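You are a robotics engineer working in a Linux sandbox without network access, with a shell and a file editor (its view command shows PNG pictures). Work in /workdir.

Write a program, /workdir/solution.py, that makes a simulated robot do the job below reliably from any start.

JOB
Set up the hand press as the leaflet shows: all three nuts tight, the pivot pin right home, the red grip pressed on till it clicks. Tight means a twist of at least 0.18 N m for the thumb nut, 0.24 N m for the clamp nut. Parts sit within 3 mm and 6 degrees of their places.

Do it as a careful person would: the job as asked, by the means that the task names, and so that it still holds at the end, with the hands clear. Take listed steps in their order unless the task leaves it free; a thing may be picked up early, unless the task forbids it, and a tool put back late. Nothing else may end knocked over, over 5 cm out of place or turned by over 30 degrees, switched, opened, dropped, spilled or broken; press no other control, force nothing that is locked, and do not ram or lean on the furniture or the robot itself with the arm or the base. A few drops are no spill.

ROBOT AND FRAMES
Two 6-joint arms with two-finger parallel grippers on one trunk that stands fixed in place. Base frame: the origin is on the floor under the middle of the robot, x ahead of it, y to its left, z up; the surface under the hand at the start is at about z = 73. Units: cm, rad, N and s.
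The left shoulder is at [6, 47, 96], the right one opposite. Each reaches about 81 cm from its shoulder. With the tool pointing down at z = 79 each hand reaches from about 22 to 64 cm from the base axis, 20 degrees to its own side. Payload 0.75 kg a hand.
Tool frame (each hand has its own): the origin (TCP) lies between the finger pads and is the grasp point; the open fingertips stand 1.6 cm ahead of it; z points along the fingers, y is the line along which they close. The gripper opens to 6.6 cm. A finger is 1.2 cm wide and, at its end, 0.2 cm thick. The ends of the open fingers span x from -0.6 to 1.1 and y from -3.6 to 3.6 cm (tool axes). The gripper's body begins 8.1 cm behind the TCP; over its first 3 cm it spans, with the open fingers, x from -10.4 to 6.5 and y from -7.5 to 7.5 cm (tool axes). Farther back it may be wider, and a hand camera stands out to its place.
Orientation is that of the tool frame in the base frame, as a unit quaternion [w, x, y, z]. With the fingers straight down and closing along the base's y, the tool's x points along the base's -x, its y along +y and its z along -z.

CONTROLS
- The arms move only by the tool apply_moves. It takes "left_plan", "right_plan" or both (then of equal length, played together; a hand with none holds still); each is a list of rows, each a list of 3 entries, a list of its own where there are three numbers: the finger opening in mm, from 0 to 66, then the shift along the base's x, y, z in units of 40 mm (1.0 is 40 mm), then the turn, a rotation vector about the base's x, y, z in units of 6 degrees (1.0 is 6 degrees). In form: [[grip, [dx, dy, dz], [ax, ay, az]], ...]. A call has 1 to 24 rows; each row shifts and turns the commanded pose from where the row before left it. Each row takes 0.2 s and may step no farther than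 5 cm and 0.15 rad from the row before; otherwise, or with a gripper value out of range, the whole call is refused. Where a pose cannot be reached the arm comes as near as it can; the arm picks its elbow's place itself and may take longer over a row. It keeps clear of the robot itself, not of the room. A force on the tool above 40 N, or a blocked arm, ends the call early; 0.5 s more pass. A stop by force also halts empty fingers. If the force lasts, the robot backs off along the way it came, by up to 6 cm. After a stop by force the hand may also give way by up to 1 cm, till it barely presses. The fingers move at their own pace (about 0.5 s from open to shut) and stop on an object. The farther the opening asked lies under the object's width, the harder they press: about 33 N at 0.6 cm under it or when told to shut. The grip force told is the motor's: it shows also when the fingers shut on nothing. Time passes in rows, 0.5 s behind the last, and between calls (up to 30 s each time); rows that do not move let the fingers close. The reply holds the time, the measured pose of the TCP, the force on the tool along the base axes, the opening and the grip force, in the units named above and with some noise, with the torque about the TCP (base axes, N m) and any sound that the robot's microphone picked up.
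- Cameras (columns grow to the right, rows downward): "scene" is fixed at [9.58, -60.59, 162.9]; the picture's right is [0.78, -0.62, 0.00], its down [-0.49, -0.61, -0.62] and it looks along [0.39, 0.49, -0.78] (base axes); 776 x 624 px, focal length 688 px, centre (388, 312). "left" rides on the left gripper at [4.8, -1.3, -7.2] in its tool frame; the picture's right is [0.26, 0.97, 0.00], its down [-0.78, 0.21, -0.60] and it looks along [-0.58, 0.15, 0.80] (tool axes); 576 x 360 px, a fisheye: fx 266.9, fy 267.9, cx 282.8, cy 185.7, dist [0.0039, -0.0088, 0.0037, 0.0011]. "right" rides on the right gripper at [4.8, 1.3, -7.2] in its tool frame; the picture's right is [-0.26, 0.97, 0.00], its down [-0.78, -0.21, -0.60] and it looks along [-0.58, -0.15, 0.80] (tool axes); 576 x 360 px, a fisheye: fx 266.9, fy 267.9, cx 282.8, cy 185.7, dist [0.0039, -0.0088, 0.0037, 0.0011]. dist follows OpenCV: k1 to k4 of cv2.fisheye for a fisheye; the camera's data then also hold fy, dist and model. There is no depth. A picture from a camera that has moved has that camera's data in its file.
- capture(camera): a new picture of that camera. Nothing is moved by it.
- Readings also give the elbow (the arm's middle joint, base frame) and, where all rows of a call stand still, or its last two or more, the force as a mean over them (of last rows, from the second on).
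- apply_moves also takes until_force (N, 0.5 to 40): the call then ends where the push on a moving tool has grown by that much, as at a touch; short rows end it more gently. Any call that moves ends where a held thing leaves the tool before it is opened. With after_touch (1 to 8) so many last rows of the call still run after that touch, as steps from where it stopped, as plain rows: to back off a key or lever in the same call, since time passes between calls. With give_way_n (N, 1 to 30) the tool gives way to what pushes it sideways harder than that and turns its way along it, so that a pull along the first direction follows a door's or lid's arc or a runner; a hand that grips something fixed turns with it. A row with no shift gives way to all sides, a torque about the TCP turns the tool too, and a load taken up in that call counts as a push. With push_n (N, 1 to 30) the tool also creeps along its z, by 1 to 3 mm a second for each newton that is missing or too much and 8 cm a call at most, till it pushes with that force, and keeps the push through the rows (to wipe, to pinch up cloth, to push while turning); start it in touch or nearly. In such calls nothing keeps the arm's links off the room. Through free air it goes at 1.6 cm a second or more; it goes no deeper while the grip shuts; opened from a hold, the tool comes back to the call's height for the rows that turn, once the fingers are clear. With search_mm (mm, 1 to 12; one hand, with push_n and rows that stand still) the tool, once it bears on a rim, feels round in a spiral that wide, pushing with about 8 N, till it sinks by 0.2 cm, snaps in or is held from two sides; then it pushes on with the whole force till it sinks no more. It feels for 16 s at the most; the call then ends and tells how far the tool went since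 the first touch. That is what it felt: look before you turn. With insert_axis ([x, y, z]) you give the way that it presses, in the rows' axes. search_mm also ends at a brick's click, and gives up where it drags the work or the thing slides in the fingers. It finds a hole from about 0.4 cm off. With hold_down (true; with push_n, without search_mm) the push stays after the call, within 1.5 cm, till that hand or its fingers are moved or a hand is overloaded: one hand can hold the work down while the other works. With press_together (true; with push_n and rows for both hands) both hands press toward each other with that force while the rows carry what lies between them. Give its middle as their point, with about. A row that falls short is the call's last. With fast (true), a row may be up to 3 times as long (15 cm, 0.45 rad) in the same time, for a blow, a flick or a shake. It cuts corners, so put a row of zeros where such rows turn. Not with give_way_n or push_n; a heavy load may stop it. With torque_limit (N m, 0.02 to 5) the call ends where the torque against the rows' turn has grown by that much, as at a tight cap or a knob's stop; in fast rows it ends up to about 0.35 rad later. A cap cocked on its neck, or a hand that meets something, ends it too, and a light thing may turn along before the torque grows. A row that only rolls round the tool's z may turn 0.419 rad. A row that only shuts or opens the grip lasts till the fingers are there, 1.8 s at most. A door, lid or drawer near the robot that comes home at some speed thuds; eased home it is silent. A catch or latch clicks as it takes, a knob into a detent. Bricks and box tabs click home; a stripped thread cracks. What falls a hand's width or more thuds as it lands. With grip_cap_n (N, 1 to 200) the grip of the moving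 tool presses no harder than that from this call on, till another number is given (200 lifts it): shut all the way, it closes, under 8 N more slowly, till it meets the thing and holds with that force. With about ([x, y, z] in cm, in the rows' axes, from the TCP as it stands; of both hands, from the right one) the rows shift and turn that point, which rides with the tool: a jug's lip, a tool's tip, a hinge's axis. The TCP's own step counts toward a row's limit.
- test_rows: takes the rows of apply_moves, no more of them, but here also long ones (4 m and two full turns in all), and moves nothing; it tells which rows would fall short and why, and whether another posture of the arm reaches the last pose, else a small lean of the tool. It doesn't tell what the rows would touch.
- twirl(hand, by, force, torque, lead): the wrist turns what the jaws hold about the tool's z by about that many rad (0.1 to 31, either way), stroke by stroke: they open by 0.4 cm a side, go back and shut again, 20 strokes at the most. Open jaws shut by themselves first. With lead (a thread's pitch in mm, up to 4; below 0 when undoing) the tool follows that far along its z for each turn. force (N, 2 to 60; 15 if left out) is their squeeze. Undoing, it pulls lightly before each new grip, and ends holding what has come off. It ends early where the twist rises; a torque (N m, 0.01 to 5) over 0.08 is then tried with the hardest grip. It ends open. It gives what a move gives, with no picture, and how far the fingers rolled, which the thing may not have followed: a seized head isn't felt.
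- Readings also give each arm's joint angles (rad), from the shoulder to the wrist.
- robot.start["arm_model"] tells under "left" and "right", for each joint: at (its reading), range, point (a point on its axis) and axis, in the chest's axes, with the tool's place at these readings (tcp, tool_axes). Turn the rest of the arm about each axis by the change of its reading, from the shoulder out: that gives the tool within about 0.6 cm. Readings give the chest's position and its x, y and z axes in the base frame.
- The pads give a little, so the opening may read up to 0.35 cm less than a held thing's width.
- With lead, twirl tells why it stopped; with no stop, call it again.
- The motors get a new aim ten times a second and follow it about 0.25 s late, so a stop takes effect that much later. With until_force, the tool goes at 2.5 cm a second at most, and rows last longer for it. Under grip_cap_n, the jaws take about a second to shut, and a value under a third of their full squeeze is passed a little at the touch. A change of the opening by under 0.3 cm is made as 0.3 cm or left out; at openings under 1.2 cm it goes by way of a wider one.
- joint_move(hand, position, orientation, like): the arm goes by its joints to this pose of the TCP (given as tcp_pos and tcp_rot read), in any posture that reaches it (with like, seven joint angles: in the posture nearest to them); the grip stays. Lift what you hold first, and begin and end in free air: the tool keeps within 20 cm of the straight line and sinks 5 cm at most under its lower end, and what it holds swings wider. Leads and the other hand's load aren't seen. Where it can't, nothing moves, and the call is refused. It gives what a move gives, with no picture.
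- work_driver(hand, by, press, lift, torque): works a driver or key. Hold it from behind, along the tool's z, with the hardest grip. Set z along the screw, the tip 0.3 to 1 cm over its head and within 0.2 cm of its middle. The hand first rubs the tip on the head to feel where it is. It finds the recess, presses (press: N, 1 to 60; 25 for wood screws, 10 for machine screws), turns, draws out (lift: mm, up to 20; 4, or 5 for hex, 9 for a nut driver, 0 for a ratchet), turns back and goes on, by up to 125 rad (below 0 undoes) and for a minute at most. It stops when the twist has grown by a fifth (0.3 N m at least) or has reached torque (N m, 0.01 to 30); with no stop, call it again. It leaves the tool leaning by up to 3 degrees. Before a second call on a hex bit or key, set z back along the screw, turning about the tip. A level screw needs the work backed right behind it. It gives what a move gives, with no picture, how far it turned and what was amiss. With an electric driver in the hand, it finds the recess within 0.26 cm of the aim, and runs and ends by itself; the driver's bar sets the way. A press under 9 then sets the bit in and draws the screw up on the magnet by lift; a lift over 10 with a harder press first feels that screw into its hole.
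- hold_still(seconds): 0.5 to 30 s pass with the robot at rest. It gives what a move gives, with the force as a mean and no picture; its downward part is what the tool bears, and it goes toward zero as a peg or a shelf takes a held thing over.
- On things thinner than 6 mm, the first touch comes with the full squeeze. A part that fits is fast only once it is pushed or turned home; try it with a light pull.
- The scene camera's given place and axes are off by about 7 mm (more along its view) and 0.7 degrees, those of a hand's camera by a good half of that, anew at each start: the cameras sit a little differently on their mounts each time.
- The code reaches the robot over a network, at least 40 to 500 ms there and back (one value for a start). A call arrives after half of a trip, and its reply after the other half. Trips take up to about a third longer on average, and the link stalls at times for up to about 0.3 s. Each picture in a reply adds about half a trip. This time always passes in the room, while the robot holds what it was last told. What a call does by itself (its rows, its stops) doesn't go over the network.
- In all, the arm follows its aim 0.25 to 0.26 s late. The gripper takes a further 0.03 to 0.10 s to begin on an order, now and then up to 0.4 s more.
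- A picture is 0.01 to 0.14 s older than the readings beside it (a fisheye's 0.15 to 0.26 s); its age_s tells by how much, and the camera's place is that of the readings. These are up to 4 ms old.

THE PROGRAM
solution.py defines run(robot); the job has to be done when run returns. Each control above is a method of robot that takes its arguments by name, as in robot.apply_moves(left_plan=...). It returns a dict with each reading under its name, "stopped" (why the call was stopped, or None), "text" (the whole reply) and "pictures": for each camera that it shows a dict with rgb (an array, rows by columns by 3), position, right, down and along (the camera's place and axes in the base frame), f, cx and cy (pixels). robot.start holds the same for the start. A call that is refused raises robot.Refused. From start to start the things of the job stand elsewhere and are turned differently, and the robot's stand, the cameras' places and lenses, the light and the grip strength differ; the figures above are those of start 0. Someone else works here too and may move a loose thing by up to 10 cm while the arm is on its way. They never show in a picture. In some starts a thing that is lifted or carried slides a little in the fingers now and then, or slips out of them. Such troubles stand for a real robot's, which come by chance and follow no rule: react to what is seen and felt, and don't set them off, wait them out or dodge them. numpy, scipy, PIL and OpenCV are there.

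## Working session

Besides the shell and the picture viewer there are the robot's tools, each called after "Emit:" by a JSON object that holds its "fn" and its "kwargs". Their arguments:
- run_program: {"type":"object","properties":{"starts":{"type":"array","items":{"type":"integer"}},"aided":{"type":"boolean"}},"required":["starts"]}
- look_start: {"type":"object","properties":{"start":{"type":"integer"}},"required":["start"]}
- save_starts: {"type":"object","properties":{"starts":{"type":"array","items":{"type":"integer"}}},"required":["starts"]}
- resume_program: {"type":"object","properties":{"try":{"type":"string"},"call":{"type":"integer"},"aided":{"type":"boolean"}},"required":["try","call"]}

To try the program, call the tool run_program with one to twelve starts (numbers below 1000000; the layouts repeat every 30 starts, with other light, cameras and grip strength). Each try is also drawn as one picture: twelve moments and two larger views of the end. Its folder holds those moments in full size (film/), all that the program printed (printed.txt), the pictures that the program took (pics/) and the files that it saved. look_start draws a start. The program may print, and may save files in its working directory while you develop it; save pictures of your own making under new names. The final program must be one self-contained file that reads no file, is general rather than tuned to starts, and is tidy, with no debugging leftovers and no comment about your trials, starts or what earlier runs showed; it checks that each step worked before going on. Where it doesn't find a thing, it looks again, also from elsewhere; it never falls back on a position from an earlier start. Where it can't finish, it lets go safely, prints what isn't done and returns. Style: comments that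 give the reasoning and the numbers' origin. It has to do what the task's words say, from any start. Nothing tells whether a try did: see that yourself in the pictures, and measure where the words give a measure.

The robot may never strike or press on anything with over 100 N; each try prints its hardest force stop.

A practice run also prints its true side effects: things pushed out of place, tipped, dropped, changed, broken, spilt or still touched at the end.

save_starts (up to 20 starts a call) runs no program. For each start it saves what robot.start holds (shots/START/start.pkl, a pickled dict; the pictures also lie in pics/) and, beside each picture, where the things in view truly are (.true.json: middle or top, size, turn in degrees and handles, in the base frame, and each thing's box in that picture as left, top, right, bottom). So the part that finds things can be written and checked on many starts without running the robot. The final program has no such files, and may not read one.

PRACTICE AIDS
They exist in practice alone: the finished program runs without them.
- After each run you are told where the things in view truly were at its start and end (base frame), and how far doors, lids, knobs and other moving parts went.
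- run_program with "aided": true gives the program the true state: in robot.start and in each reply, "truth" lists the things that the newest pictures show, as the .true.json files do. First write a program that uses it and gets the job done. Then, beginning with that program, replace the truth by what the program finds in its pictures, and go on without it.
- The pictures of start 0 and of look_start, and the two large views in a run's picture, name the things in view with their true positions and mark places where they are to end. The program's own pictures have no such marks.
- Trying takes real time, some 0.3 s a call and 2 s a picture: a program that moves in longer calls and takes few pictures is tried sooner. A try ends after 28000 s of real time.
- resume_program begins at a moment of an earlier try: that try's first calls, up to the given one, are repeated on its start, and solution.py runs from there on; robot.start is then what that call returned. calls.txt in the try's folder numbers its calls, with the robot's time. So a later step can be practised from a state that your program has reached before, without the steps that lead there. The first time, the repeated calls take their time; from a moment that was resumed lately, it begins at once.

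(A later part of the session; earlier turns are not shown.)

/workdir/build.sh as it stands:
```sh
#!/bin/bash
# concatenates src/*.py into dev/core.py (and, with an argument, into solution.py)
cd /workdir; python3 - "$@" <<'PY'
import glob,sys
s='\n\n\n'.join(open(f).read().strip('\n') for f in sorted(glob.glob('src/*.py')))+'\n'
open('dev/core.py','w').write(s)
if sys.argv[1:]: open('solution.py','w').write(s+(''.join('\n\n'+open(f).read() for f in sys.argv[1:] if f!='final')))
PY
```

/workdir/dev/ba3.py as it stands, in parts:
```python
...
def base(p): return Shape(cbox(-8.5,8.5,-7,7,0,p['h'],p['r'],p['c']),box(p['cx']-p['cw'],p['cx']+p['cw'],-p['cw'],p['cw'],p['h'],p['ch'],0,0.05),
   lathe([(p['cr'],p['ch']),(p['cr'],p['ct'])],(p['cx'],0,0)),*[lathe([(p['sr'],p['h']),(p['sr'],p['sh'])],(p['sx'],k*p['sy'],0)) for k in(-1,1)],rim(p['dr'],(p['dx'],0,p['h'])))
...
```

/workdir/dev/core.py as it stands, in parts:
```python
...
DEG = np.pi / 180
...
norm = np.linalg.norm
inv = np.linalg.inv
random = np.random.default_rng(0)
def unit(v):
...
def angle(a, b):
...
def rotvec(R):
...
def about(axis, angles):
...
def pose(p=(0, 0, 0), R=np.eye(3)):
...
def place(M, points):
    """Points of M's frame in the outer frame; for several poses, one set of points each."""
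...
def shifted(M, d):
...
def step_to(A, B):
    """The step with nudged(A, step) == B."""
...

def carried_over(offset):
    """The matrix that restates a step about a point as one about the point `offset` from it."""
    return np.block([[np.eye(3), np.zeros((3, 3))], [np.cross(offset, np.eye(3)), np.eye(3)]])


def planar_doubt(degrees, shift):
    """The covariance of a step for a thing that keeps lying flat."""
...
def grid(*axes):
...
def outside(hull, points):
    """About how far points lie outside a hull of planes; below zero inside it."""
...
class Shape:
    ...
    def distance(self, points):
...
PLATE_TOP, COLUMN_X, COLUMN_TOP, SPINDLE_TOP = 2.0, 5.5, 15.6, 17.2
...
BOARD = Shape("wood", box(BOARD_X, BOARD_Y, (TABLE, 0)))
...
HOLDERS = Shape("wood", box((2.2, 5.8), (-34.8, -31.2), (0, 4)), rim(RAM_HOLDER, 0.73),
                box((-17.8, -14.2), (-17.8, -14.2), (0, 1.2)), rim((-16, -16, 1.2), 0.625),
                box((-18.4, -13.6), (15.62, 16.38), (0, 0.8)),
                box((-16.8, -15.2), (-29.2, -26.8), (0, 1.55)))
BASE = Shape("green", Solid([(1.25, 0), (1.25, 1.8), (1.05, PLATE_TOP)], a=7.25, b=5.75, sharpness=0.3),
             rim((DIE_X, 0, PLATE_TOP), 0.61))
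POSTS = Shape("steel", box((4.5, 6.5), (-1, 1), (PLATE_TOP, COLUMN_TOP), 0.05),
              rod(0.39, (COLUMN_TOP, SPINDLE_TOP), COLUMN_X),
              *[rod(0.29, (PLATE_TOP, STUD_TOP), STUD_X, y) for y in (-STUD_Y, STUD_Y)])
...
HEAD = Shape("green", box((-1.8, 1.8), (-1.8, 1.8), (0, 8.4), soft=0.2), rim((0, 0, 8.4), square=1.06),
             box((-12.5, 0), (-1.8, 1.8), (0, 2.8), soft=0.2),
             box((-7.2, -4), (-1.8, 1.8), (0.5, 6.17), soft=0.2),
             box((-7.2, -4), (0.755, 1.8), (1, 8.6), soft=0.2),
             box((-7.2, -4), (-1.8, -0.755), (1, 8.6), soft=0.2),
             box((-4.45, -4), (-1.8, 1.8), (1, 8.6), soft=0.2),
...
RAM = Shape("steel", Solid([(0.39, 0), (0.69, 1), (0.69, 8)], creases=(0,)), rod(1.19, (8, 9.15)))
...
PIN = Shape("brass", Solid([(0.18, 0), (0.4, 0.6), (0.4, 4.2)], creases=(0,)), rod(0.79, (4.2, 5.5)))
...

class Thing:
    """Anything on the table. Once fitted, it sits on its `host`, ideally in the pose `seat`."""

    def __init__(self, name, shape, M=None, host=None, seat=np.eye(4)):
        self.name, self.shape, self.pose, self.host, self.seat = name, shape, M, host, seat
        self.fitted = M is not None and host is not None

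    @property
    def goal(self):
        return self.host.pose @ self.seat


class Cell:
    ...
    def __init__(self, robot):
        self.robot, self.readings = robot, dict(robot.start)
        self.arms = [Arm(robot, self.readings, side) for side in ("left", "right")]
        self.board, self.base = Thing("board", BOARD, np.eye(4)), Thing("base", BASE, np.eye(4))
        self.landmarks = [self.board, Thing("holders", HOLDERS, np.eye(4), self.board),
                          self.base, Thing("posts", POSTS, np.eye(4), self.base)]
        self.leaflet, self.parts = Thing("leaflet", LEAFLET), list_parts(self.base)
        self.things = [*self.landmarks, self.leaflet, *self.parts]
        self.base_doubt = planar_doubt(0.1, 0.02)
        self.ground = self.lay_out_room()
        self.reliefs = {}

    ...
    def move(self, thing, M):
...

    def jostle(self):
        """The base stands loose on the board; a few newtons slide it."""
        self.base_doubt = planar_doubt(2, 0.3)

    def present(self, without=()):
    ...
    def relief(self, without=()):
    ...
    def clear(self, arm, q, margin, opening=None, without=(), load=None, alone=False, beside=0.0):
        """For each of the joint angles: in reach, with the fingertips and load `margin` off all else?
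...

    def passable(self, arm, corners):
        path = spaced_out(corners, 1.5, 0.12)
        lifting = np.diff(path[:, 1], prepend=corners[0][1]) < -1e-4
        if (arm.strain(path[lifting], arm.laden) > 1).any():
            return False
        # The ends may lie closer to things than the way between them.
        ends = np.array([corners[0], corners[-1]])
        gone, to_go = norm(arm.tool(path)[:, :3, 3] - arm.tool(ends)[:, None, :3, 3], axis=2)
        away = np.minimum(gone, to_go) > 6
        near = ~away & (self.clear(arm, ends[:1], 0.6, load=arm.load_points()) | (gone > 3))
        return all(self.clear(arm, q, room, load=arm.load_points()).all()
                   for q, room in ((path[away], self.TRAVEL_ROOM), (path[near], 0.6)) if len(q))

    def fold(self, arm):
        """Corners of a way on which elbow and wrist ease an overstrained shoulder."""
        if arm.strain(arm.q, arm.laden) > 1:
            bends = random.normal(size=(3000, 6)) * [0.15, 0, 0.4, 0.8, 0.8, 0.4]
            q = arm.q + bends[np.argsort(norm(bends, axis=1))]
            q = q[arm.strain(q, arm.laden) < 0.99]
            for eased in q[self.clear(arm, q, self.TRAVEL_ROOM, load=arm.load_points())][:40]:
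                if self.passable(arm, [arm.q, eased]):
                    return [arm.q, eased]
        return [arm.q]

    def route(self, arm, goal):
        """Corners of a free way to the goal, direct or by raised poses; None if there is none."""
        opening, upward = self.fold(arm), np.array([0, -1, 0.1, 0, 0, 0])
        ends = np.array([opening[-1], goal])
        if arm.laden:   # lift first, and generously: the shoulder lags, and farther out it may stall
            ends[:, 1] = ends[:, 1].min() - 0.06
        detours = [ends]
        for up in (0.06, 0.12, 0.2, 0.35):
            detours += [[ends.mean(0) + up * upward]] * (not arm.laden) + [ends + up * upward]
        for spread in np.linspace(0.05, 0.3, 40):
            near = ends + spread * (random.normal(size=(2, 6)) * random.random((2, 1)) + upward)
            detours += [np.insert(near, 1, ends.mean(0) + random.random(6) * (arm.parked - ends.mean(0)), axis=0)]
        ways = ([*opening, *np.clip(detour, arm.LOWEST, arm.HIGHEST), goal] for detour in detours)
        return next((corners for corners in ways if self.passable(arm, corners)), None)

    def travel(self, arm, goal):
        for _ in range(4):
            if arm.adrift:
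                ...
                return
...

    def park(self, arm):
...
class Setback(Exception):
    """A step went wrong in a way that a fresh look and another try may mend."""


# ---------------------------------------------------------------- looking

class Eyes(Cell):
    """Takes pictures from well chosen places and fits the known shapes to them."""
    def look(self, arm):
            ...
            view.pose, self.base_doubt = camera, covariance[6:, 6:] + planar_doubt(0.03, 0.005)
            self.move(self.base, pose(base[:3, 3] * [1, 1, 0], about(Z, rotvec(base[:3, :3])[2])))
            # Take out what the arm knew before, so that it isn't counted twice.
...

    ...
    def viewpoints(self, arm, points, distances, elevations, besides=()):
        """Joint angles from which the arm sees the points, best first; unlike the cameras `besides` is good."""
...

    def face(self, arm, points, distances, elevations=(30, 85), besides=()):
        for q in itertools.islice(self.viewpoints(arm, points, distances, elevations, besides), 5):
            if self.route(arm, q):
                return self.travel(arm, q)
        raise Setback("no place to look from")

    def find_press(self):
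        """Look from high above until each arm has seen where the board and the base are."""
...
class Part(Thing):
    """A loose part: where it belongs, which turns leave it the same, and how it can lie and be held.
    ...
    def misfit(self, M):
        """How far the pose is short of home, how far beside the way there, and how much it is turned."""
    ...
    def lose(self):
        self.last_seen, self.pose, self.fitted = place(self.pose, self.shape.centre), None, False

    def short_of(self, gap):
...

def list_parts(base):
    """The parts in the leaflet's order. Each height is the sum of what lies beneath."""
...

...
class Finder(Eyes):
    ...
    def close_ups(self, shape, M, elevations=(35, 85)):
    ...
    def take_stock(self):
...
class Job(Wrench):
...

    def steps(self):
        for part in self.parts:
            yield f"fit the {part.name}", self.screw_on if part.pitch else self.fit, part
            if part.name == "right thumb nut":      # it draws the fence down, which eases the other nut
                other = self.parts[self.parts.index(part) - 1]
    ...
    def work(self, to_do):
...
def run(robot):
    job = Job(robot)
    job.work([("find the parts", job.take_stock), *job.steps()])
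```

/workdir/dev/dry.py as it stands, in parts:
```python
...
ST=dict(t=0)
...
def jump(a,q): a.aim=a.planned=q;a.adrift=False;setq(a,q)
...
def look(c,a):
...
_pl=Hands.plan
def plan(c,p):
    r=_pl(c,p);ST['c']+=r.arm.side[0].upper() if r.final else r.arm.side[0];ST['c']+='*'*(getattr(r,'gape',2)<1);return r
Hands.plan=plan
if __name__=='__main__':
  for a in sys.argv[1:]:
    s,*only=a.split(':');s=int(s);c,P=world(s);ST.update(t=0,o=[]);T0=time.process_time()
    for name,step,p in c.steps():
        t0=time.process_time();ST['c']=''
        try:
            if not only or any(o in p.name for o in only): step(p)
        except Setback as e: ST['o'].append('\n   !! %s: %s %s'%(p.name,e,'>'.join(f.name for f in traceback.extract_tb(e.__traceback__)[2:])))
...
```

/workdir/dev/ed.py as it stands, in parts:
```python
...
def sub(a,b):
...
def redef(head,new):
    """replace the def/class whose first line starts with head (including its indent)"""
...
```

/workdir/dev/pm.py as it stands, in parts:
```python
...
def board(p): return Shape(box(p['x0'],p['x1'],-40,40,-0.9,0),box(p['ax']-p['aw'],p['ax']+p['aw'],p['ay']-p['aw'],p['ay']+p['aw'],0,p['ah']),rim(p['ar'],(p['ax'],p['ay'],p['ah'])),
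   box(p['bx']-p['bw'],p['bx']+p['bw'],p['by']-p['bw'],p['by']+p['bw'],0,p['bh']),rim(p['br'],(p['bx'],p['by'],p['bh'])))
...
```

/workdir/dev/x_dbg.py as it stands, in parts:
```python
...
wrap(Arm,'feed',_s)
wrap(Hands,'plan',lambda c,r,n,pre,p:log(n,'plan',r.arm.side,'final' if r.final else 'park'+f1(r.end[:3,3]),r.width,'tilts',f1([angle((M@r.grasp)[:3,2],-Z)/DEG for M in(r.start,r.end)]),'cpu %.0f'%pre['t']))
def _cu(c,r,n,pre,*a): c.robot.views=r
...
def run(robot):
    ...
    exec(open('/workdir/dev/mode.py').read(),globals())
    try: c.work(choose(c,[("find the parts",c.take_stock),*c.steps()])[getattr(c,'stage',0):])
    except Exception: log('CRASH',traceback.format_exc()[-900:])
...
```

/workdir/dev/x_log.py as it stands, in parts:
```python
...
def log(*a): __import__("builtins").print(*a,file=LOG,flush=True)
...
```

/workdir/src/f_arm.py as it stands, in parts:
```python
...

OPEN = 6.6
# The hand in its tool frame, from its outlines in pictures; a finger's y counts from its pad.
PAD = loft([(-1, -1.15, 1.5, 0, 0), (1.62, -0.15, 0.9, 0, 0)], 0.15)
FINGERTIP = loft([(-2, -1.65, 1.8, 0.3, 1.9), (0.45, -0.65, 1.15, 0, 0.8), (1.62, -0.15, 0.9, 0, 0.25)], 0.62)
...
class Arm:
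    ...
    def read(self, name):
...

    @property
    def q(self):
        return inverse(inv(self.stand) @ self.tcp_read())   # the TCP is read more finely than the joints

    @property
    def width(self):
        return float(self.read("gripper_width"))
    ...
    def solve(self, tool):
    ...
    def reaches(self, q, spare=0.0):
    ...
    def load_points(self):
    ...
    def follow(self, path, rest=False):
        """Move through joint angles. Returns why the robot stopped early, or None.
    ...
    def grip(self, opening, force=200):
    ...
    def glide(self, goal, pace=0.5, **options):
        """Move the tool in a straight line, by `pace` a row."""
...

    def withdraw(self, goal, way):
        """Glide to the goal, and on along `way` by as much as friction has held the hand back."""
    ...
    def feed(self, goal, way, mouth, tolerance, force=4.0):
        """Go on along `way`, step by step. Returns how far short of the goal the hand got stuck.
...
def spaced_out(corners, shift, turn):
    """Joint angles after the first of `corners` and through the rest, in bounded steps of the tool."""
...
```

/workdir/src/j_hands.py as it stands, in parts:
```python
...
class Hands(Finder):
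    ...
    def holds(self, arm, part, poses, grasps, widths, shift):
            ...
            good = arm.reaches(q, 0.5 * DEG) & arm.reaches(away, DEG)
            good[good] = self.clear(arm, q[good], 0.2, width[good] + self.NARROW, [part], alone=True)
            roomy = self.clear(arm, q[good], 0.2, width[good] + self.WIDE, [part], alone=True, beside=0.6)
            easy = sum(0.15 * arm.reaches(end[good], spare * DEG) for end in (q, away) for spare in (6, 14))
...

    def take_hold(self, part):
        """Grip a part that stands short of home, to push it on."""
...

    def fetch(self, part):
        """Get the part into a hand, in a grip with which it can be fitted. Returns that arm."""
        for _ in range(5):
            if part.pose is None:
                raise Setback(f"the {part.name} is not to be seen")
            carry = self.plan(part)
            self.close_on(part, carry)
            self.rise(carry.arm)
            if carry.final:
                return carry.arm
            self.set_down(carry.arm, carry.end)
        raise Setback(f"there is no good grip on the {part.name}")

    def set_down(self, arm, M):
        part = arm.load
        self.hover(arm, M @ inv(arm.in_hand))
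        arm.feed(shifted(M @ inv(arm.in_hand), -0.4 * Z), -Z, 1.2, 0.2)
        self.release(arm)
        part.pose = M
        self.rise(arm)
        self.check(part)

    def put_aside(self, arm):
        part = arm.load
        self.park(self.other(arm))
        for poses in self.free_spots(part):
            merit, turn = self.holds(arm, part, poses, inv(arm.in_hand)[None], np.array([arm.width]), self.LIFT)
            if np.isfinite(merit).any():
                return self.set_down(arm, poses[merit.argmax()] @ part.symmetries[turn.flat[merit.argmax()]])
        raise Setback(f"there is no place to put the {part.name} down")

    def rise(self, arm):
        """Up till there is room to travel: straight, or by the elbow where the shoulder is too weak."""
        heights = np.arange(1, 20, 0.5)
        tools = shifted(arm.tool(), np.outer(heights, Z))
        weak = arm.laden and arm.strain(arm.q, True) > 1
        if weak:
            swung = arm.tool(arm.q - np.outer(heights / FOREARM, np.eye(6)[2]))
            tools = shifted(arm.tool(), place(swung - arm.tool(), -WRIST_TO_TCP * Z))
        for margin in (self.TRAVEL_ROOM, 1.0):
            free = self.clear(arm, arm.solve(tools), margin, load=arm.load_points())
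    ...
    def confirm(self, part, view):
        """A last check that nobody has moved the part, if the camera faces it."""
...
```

```bash
cd /workdir; cat > /tmp/e.py <<'E'
from ed import *
# ---- router
redef('    def passable(','''
    def passable(self, arm, corners, goal):
        """Is this stretch of a way from where the arm is to the goal free?"""
        path = spaced_out(corners, 1.5, 0.12)
        lifting = np.diff(path[:, 1], prepend=corners[0][1]) < -1e-4
        if (arm.strain(path[lifting], arm.laden) > 1).any():
            return False
        # The ends may lie closer to things than the way between them.
        ends = np.array([arm.q, goal])
        gone, to_go = (norm(arm.tool(path)[:, :3, 3] - arm.tool(ends)[:, None, :3, 3], axis=2)
                       + 3 * np.abs(path - ends[:, None]).max(2))
        away = np.minimum(gone, to_go) > 6
        near = ~away & ((gone > 3) | (gone.min() < 3 and self.clear(arm, ends[:1], 0.6, load=arm.load_points())))
        return all(self.clear(arm, q, room, load=arm.load_points()).all()
                   for q, room in ((path[away], self.TRAVEL_ROOM), (path[near], 0.6)) if len(q))
''')
sub("self.passable(arm, [arm.q, eased])","self.passable(arm, [arm.q, eased], eased)")
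redef('    def route(','''
    def route(self, arm, goal, patience=600):
        """Corners of a free way to the goal, or None: direct, by raised poses, or by trees grown from both ends."""
        opening, upward = self.fold(arm), np.array([0, -1, 0.1, 0, 0, 0])
        ends = np.array([opening[-1], goal])
        if arm.laden:   # lift first, and generously: the shoulder lags, and farther out it may stall
            ends[:, 1] = ends[:, 1].min() - 0.06
        detours = [ends]
        for up in (0.06, 0.12, 0.2, 0.35):
            detours += [[ends.mean(0) + up * upward]] * (not arm.laden) + [ends + up * upward]
        for detour in detours:
            corners = [*opening, *np.clip(detour, arm.LOWEST, arm.HIGHEST), goal]
            if self.passable(arm, corners, goal):
                return corners
        trees = {1: [opening], -1: [[goal]]}
        for sense in [1, -1] * (patience // 2):
            branch = trees[sense][int(len(trees[sense]) * random.random() ** 2)]
            drift = random.normal(size=6) * [0.5, 0.5, 1, 1, 1, 1] + upward + random.random(6) * (arm.parked - branch[-1])
            q = np.clip(branch[-1] + 0.6 * random.random() ** 2 * drift, arm.LOWEST, arm.HIGHEST)
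            if self.passable(arm, [branch[-1], q][::sense], goal):
                trees[sense].append([*branch, q])
                facing = trees[-sense][random.integers(len(trees[-sense]))]
                if self.passable(arm, [q, facing[-1]][::sense], goal):
                    return [*branch, q, *facing[::-1]][::sense]
''')
redef('    def travel(','''
    def travel(self, arm, goal, patience=600):
        for _ in range(4):
            if arm.adrift:
                arm.jump(arm.q)
            corners = self.route(arm, goal, patience)
            if corners is None:
                raise NoWay("no free way for the arm")
            arm.planned, arm.trim = arm.q, np.zeros(6)
            if not arm.follow(spaced_out(corners, 2.5 if arm.load else 4, 0.13), rest=True):
                return
            if arm.strain(arm.q, arm.laden) < 0.92:
                break
            arm.strength *= 0.97
        raise Setback("the arm was stopped on its way")
''')
sub('''    """A step went wrong in a way that a fresh look and another try may mend."""
''','''    """A step went wrong in a way that a fresh look and another try may mend."""


class NoWay(Setback):
    """Nothing has moved, as no plan was found."""
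''')
redef('    def face(','''
    def face(self, arm, points, distances, elevations=(30, 85), besides=()):
        for patience, q in zip((0, 0, 0, 40, 40, 100, 100, 300), self.viewpoints(arm, points, distances, elevations, besides)):
            with contextlib.suppress(NoWay):
                return self.travel(arm, q, patience)
        raise NoWay("no place to look from")
''')
sub('''    def jostle(self):''','''    @contextlib.contextmanager
    def in_thought(self):
        poses = [thing.pose for thing in self.things]
        try:
            yield
        finally:
            for thing, M in zip(self.things, poses):
                thing.pose = M

    def jostle(self):''')
sub('''        self.landmarks = [self.board, Thing("holders", HOLDERS, np.eye(4), self.board),
                          self.base, Thing("posts", POSTS, np.eye(4), self.base)]
''','''        self.posts = column_of(self.base)
        self.landmarks = [self.board, Thing("holders", HOLDERS, np.eye(4), self.board), self.base, self.posts]
''')
sub('''    @property
    def goal(self):''','''    @property
    def centre(self):
        return place(self.pose, self.shape.centre)

    @property
    def goal(self):''')
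sub("place(self.pose, self.shape.centre), None, False","self.centre, None, False")
sub('''def list_parts(base):''','''def column_of(base):
    """The column and studs are fixed to the base, and the column is a handle by which to move it."""
    pinches = [((COLUMN_X, 0, 5.5), about(Z, k * np.pi / 4) @ Y, 2 + 0.7 * (k % 2)) for k in range(8)]
    posts = Part("column", POSTS, base, np.eye(4), 0, 0, pinches, turns=1)
    posts.pose, posts.fitted = base.pose, True
    return posts


def list_parts(base):''')
# ---- planner
s=open('/workdir/src/j_hands.py').read()
i=s.index('    def take_hold(')
s='''# ---------------------------------------------------------------- choosing grips

@dataclasses.dataclass
class Carry:
    """One arm's way of taking a part from `start` to `end`, which may be its final place.

    To get at the part, the hand may have to be turned by `skew` from square, or open by only `gape`.
    """
    arm: Arm
    grasp: np.ndarray
    width: float
    start: np.ndarray
    end: np.ndarray
    final: bool
    skew: float = 0.0
    gape: float = NARROW


def twist(tools, skew):
    """The turn by `skew` about the upright line between the pads."""
    pads = place(tools, [Part.PAD_MIDDLE, 0, Part.BITES[1]])
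    return pose(pads, about(Z, skew)) @ pose(-pads)


class Planner(Finder):
    LIFT = 3 * Z
    LEEWAYS = [(0, NARROW), (0, 0.5), *itertools.product(np.array([12, -12, 24, -24]) * DEG, (1.4, 2.2, 3.2))]

    def holds(self, arm, part, poses, grasps, widths, shift, skew=0.0, gape=NARROW):
        """The merit of each of the grasps (columns) at each pose (rows), and the best of the part's turns.

        The hand must be clear there, and the arm must also reach the pose moved by `shift`.
        All poses have the same side up, so the first tells which grasps come from above.
        """
        in_part = part.symmetries[:, None] @ grasps
        rising = poses[0, 2, :3] @ in_part[..., :3, :3]
        slope = np.abs(rising[..., 1])
        from_above = (rising[..., 2] < 0.1) & (slope < np.minimum(slope.min() + 0.15 + 0.25 * (not part.round), 0.5))
        merit = np.full((len(poses), *from_above.shape), -np.inf, np.float32)
        at = np.argwhere(np.broadcast_to(from_above & (widths + gape < OPEN + 0.01), merit.shape))
        for batch in np.array_split(at, len(at) // 2000 + 1) if len(at) else []:
            tools = poses[batch[:, 0]] @ in_part[batch[:, 1], batch[:, 2]]
            tools = twist(tools, skew) @ tools
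            q, away, width = arm.solve(tools), arm.solve(shifted(tools, shift)), widths[batch[:, 2]]
            good = arm.reaches(q, 0.5 * DEG) & arm.reaches(away, DEG)
            for side in (1, -1) if skew else ():
                fingers = inv(poses[0]) @ tools[good] @ pose(np.outer(width[good] + gape, Y * side / 2))
                good[good] = part.shape.distance(place(fingers, FINGERTIP * [1, side, 1])).min(1) > 0.3
            good[good] = self.clear(arm, q[good], 0.05 if gape < NARROW else 0.2, width[good] + gape, [part], alone=True)
            roomy = self.clear(arm, q[good], 0.2, width[good] + WIDE, [part], alone=True, beside=0.6)
            easy = sum(0.15 * arm.reaches(end[good], spare * DEG) for end in (q, away) for spare in (6, 14))
            # With a nearly straight elbow the hand is hard to steer and its force is read falsely.
            easy -= np.interp(np.minimum(q, away)[good, 2] / DEG, [22, 36, 55], [2, 0.6, 0])
            strain = arm.strain(q[good], part.shape is HEAD)
            easy -= 4 * np.maximum(strain - 0.93, 0) + 3 * (strain > 1) * (shift is self.LIFT)
            merit[tuple(batch[good].T)] = 0.5 * roomy + easy - 0.5 * tools[good, 2, 2] - 0.05 * np.abs(q[good, 5])
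        return merit.max(1), merit.argmax(1)

    def rate(self, part, poses, shift, worth=None, leeway=()):
        """Merits and turns by pose, arm and grasp; with `worth` only for grasps that have any."""
        merit = np.full((len(poses), 2, len(part.grasps)), -np.inf, np.float32)
        turn = np.zeros(merit.shape, np.int16)
        for a, arm in enumerate(self.arms):
            g = np.arange(len(part.grasps)) if worth is None else np.flatnonzero(worth[a] > -np.inf)
            if len(g) and len(poses):
                merit[:, a, g], turn[:, a, g] = self.holds(arm, part, poses, part.grasps[g], part.widths[g], shift, *leeway)
        return merit + np.float32(part.merits if worth is None else worth), turn

    def picks(self, part):
        """Merits and turns for lifting the part as it lies, with the least leeway that has a few; else None."""
        for leeway in self.LEEWAYS:
            (merit,), (turn,) = self.rate(part, part.pose[None], self.LIFT, leeway=leeway)
            if np.isfinite(merit).sum() > 1:
                return np.where(merit > merit.max() - 2.5, merit, -np.inf), turn, leeway

    def free_spots(self, part, shun=None):
        """For each side that it rests on safely, poses in which the part could wait on the board."""
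        for rest in part.rests[1:2] if part.shape in (RAM, PIN) else part.rests:    # these would topple off their tips
            yaws = part.yaws(rest, 15)
            spots = grid(np.arange(-18, 9, 2), np.arange(-34, 35, 2), yaws)
            if shun is not None:
                spots = spots[norm((spots - shun)[:, :2], axis=1) > 14 + part.shape.radius]    # the hand's length
            spots = random.permutation(spots)[:3000]
            poses = pose(spots * [1, 1, 0], about(Z, spots[:, 2])) @ rest
            points = place(poses, part.shape.points) * [1, 1, 0]
            inside = outside(BOARD.solids[0].hull[:-2], points).max(1) < -1
            elbow_room = sum(self.relief([part]).room(points, margin) > -0.1 for margin in (2.0, 4.0)) * inside
            yield poses[np.argsort(-elbow_room, kind="stable")[:min(np.count_nonzero(elbow_room), 40 + 15 * len(yaws))]]

    def above(self, arm, tool, load, opening=None, alone=False):
        """Joint angles for the lowest pose straight over `tool` that leaves room to travel, or None."""
        q = arm.solve(shifted(tool, np.outer(np.arange(0, 18, 0.5), Z)))
        q = q[np.minimum.accumulate(arm.reaches(q, -DEG) | (np.arange(len(q)) < 3))]
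        for margin in (self.TRAVEL_ROOM, 1.0):
            free = self.clear(arm, q, margin, opening, load=load, alone=alone)
            if free.any():
                return q[free][0]

    def plan(self, part, final=True, shun=None):
        """The next carry: to the part's place if an arm can do that, else to where a new grip is taken."""
        def best(poses, merit, turn, final):
            for i, a, g in np.argwhere(merit > -np.inf)[np.argsort(-merit[merit > -np.inf])[:300]]:
                arm, grasp, opening = self.arms[a], part.grasps[g], min(OPEN, part.widths[g] + max(WIDE, leeway[1]))
                start, end = part.pose @ part.symmetries[first_turn[a, g]], poses[i] @ part.symmetries[turn[i, a, g]]
                rooms = [self.above(arm, twist(start @ grasp, leeway[0]) @ start @ grasp, None, opening, True)]
                with self.in_thought():
                    part.pose = end
                    rooms.append(self.above(arm, end @ grasp, None, opening, True))
                    part.pose, before = GONE, shifted(end, -final * part.standoff * part.way)
                    rooms.append(self.above(arm, before @ grasp, place(inv(grasp), part.shape.points), opening, True))
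                if all(q is not None for q in rooms):
                    return Carry(arm, grasp, part.widths[g], start, end, final, *leeway)

        first, first_turn, leeway = self.picks(part) or (None,) * 3
        if leeway is None:
            raise NoWay(f"no hand can get at the {part.name}")
        with self.in_thought():
            for earlier in self.parts[:self.parts.index(part)]:
                earlier.pose = earlier.pose if earlier.fitted else earlier.goal
            last, turn = self.rate(part, part.short_of([part.slide]), (part.slide - part.standoff) * part.way)
        last[last < last.max() - 1.0] = -np.inf     # rather a new grip than a poor one
        carry = final and not leeway[0] and best([part.goal], first + last - part.merits, turn, True)
        if carry:
            return carry
        spots, onward = [poses for poses in self.free_spots(part, shun) if len(poses)], last[0]
        for _ in range(2):
            useful = []
            for poses in spots:
                # Gripped askew, a part may or may not swing square, so it keeps its side up.
                allowed = not leeway[0] or angle((part.pose @ part.symmetries)[:, 2, :3], poses[0, 2, :3]).min() < 0.6
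                worth = self.rate(part, poses, self.LIFT, onward)[0].max((1, 2))
                poses, worth = poses[worth > -np.inf], worth[worth > -np.inf]
                merit, turn = self.rate(part, poses, self.LIFT, first)
                carry = allowed and best(poses, merit + worth[:, None, None], turn, False)
                if carry:
                    return carry
                useful.append(self.rate(part, poses[:12], self.LIFT)[0])
            onward = np.concatenate([last, *useful]).max(0)
        raise NoWay(f"there is no way to bring the {part.name} to its place")


# ---------------------------------------------------------------- picking up and setting down

class Hands(Planner):
    def hover(self, arm, tool):
        q = self.above(arm, tool, arm.load_points())
        if q is None:
            raise NoWay("no room above the place")
        self.travel(arm, q)

    def close_on(self, part, carry):
        arm, part.pose = carry.arm, carry.start
        self.park(self.other(arm))
        tool = twist(part.pose @ carry.grasp, carry.skew) @ part.pose @ carry.grasp
        roomy = self.clear(arm, arm.solve(tool)[None], 0.2, carry.width + WIDE, [part], beside=0.6)[0]
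        arm.opening = min(OPEN, carry.width + max(WIDE * roomy, carry.gape))
        self.hover(arm, tool)
        self.confirm(part, self.look(arm))
        squared = twist(part.pose @ carry.grasp, carry.skew) @ part.pose
        # The fingers may touch from where their tips pass the part's top.
        mouth = place(squared, part.shape.vertices)[:, 2].max() - place(squared @ carry.grasp, FINGERTIP)[:, 2].min()
        if arm.feed(squared @ carry.grasp, -Z, 0.8 if roomy else mouth, 0.12) < 0.5:
            arm.grip(0)
        if not (arm.opening == 0 and -0.45 < arm.width - carry.width < 0.45 + 3 * abs(carry.skew)):
            arm.grip(min(OPEN, max(arm.width, carry.width) + carry.gape))
            if not part.fitted:
                part.lose()
            raise Setback(f"the {part.name} isn't between the fingers")
        arm.in_hand = inv(arm.tool()) @ squared
        arm.in_hand = shifted(arm.in_hand, -Y * (arm.in_hand @ carry.grasp)[1, 3])     # the fingers centre it
        if carry.final:     # of the part's like turns, name the one that will lie as its goal does
            arm.in_hand = arm.in_hand @ inv(carry.end) @ part.goal
        if part in self.parts:
            arm.load, part.fitted = part, False

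'''+s[i:]
open('/workdir/src/j_hands.py','w').write(s)
redef('    def take_hold(','''
    def plan_slide(self, part, start, end):
        """A carry for sliding a part straight from one pose to another, or None."""
        (merit,), (turn,) = self.rate(part, end[None], (start - end)[:3, 3])
        merit = self.rate(part, start[None], self.LIFT, merit)[0][0]
        for a, g in np.argwhere(merit > -np.inf)[np.argsort(-merit[merit > -np.inf])[:100]]:
            like = part.symmetries[turn[a, g]]
            if self.above(self.arms[a], start @ like @ part.grasps[g], None, OPEN, True) is not None:
                return Carry(self.arms[a], part.grasps[g], part.widths[g], start @ like, end @ like, part in self.parts)

    def take_hold(self, part):
        """Grip a part that stands short of home, to push it on."""
        carry = self.plan_slide(part, part.short_of(part.misfit(part.pose)[0]), part.goal)
        if not carry:
            raise NoWay(f"no hand can get at the {part.name}")
        self.close_on(part, carry)
        return carry.arm
''')
redef('    def fetch(','''
    def fetch(self, part):
        """Get the part into a hand, in a grip with which it can be fitted. Returns that arm."""
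        for _ in range(6):
            if part.pose is None:
                raise Setback(f"the {part.name} is not to be seen")
            if not self.picks(part):
                self.make_way(part)
                continue
            carry = self.plan(part)
            self.carry_out(part, carry)
            if carry.final:
                return carry.arm
        raise Setback(f"there is no good grip on the {part.name}")

    def carry_out(self, part, carry):
        self.close_on(part, carry)
        self.rise(carry.arm)
        if not carry.final:
            self.set_down(carry.arm, carry.end)

    def make_way(self, part):
        """Move what keeps the hands from a part: another loose part, or else the base while it is bare."""
        loose = [other for other in self.present([part, self.leaflet, *self.landmarks]) if not other.fitted]
        for other in sorted(loose, key=lambda other: norm(other.centre - part.centre))[:4]:
            with self.in_thought():
                other.pose = GONE
                helps = self.picks(part)
            if helps and self.picks(other):
                return self.carry_out(other, self.plan(other, final=False, shun=part.centre))
        around = self.relief([self.base, self.posts])
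        for length, bearing in grid([4, 7, 10], np.arange(90, 271, 22.5) * DEG) if not self.parts[0].fitted else []:
            way = shifted(self.base.pose, np.outer(np.linspace(0.1, 1, 10), about(Z, bearing) @ X * length))
            if around.room(place(way, BASE.pieces[:, 0]), 1.0).min() > -0.1:
                with self.in_thought():
                    self.move(self.base, way[-3])       # it may stop a little short
                    helps = self.picks(part)
                if helps and self.plan_slide(self.posts, self.base.pose, way[-1]):
                    return self.drag_base(way[-1])
        raise NoWay(f"no hand can get at the {part.name}")

    def drag_base(self, M):
        carry = self.plan_slide(self.posts, self.base.pose, M)
        if not carry:
            raise NoWay("no hand can get at the column")
        self.close_on(self.posts, carry)
        arm = carry.arm
        arm.withdraw(M @ inv(arm.in_hand), unit((M - self.base.pose)[:3, 3]), pace=0.4)
        self.move(self.base, levelled(arm.tool() @ arm.in_hand))
        arm.glide(arm.tool(), rest=True)    # take the tension out before letting go
        arm.grip(carry.width + WIDE)
        self.rise(arm)
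        self.base_doubt = planar_doubt(5, 0.7)
        self.close_ups(BASE, self.base.pose)

    def lay_out(self):
        """While the base is bare, bring out the parts that no hand would get at when their turn comes."""
        def awkward(part):
            with self.in_thought():
                for earlier in self.parts[:self.parts.index(part)]:
                    earlier.pose = earlier.goal
                return not self.picks(part)

        self.take_stock()
        for part, _ in itertools.product(self.parts, range(3)):
            if awkward(part):
                self.carry_out(part, self.plan(part, final=False)) if self.picks(part) else self.make_way(part)
        for _ in range(2):
            if norm(step_to(self.base.pose, np.eye(4)) * [0, 0, 12, 1, 1, 0]) > 1.5:
                self.drag_base(np.eye(4))
''')
sub('''OPEN = 6.6
''','''OPEN = 6.6
NARROW, WIDE = 1.1, 2.4     # how much wider than a part the fingers open, where they must and where they may
''')
sub('''def carried_over(''','''def levelled(M):
    return pose(M[:3, 3] * [1, 1, 0], about(Z, rotvec(M[:3, :3])[2]))


def carried_over(''')
sub("pose(base[:3, 3] * [1, 1, 0], about(Z, rotvec(base[:3, :3])[2]))","levelled(base)")
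sub('''class Thing:''','''GONE = pose(-50 * Z)    # a pose that is in nothing's way


class Thing:''')
redef('    def withdraw(','''
    def withdraw(self, goal, way, pace=1.0):
        """Glide to the goal, and on along `way` by as much as friction has held the hand back."""
        stopped = self.glide(goal, pace)
        for _ in range(4):
            lag = (goal - self.tool())[:3, 3] @ way
            if lag > 0.4 and not stopped:
                stopped = self.glide(shifted(self.tool(self.planned), min(lag, 1.5) * way), pace)
''')
sub('''    def steps(self):
''','''    def steps(self):
        yield "find the parts", self.take_stock
        yield "bring the parts within reach", self.lay_out
''')
sub('''job.work([("find the parts", job.take_stock), *job.steps()])''','''job.work(list(job.steps()))''')
E
./py /tmp/e.py; sed -i 's/self\.NARROW/NARROW/g; s/self\.WIDE/WIDE/g' src/*.py; ./build.sh
python3 - <<'E'
s=open('/workdir/dev/dry.py').read()
s=s.replace("""    for name,step,p in c.steps():
        t0=time.process_time();ST['c']=''
        try:
            if not only or any(o in p.name for o in only): step(p)""","""    for name,step,*pp in list(c.steps())[1:]:
        t0=time.process_time();ST['c']='';p=pp[0] if pp else c.posts
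        try:
            if not only or any(o in p.name for o in only): step(*pp)""")
s=s.replace("def plan(c,p):\n    r=_pl(c,p);","def plan(c,p,*a,**k):\n    r=_pl(c,p,*a,**k);ST['c']+=(' '+p.name+':')*bool(k);").replace("'*'*(getattr(r,'gape',2)<1)","'(%.0f,%.1f)'%(r.skew/DEG,r.gape)*(r.gape!=NARROW)")
s=s.replace("if __name__","""_db=Hands.drag_base
def db(c,M): ST['c']+=' drag%s'%M[:2,3].round();_db(c,M)
Hands.drag_base=db
if __name__""")
open('/workdir/dev/dry.py','w').write(s)
s=open('/workdir/dev/x_dbg.py').read()
s=s.replace('[("find the parts",c.take_stock),*c.steps()]','list(c.steps())').replace("lambda c,r,n,pre,p:log(n,'plan',","lambda c,r,n,pre,p,**k:log(n,'plan',p.name*bool(k),'(%.0f,%.1f)'%(r.skew/DEG,r.gape)*(r.gape!=NARROW),")
open('/workdir/dev/x_dbg.py','w').write(s)
E
cat > dry <<'E'
#!/bin/bash
cd /workdir; printf '%s\n' "$@" | timeout 575 xargs -P2 -n3 ./py dry.py 2>&1
E
chmod +x dry; ./dry 1:col:fence 5:col:sp 7:col:fence 8:col:spa 9:col:spa 13:col:spa:ram 15:col:spr 24:col:sp 25:col:spr 28:col:sp 18:ram 26:col:spa
```

```text
1 t65 cpu12 column  10s|fence L(0,0.5) 2s
8 t84 cpu21 column  drag[-4. -0.] drag[0. 0.] 18s|
   !! spacer: no hand can get at the spacer fetch>make_way
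9 t166 cpu24 column  9s|spacer l(12,1.4)L 15s
5 t238 cpu47 column  ram:r 14s|spacer lL 30s
13 t222 cpu33 column  8s|spacer l(-12,1.4)L 22s
7 t113 cpu18 column  12s|fence r(24,2.2)R 7s
15 t0 cpu21 
   !! column: no hand can get at the spring make_way|column  15s|
   !! spring: no hand can get at the spring fetch>make_way
28 t192 cpu32 spacer l(-12,1.4)L 22s
18 t69 cpu1 
26 t137 cpu10 spacer lL 5s
24 t216 cpu31 spacer l(-12,1.4)L 20s
25 t106 cpu37 column  drag[-5.  5.] drag[0. 0.] 29s|
   !! spring: no hand can get at the spring fetch>make_way
```

```bash
cd /workdir && ls && wc -l src/*
```

```text
bak
build.sh
dbg
dev
dry
lg
log.txt
pics
py
runs
sheet
shots
solution.py
src
start0
tmp
   100 src/a_math.py
    38 src/b_kin.py
   115 src/c_solid.py
    49 src/d_parts.py
   224 src/e_vision.py
   300 src/f_arm.py
   219 src/g_world.py
   125 src/h_eyes.py
   135 src/i_part.py
   238 src/i_seek.py
   328 src/j_hands.py
    94 src/k_fit.py
   109 src/l_nuts.py
    88 src/m_job.py
  2162 total
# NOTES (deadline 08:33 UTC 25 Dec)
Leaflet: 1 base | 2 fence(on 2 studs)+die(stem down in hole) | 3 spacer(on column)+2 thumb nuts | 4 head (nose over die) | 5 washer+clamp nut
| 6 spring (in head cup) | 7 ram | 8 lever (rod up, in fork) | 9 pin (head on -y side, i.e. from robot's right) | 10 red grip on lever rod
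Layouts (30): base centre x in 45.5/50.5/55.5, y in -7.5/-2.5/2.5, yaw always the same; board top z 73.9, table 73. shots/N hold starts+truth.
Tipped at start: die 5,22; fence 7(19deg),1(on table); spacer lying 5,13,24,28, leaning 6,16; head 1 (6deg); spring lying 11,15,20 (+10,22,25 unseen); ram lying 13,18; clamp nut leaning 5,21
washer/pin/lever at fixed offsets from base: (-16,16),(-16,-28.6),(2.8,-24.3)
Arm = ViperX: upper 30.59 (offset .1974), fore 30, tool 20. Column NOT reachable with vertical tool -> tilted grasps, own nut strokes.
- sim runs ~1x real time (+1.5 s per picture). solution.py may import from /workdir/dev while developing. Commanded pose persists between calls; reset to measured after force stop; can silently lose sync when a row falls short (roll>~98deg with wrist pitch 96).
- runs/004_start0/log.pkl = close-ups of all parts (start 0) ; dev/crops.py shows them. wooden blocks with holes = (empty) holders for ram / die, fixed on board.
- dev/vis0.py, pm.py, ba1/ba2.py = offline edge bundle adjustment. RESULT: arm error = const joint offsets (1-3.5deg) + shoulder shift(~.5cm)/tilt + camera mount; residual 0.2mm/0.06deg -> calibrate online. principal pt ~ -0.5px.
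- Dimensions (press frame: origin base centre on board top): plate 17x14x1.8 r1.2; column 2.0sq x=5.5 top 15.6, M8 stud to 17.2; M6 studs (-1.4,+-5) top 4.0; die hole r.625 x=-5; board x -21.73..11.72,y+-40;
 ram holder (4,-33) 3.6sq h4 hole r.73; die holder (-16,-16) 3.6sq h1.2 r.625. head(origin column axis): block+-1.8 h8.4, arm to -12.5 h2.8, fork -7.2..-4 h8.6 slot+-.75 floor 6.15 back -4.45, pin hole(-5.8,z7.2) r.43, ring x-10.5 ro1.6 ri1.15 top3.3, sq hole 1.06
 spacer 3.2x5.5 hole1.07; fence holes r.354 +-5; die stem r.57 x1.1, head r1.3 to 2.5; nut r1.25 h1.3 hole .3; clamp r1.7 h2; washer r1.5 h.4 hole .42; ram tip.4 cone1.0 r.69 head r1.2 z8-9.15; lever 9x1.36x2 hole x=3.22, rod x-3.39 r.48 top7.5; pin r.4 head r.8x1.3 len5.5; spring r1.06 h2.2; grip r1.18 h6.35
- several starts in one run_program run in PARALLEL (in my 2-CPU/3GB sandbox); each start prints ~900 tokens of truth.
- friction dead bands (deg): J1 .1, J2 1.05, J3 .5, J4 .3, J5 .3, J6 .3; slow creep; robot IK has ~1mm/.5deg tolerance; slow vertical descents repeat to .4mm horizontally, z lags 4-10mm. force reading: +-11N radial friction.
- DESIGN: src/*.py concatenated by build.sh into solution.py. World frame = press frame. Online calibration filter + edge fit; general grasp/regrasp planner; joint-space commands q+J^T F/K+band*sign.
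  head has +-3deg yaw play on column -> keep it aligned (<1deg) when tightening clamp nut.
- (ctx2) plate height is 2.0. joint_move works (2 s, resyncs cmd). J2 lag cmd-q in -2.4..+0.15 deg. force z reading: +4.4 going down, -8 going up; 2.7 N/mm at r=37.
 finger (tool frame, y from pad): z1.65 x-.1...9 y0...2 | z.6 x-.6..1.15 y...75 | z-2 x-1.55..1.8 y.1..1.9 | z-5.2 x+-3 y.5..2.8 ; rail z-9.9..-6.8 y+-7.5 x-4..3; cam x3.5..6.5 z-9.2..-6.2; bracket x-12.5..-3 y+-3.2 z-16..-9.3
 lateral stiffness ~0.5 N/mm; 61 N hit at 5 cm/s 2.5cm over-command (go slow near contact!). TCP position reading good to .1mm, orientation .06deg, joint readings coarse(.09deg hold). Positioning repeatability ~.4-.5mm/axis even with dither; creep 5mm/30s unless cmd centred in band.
 camera reading = TCP reading*MOUNT + constant base-frame offset (~1mm, per arm/start) -> running median. build.sh: src/*.py -> dev/core.py ; ./build.sh dev/x.py -> solution.py with x appended; ./build.sh final
```

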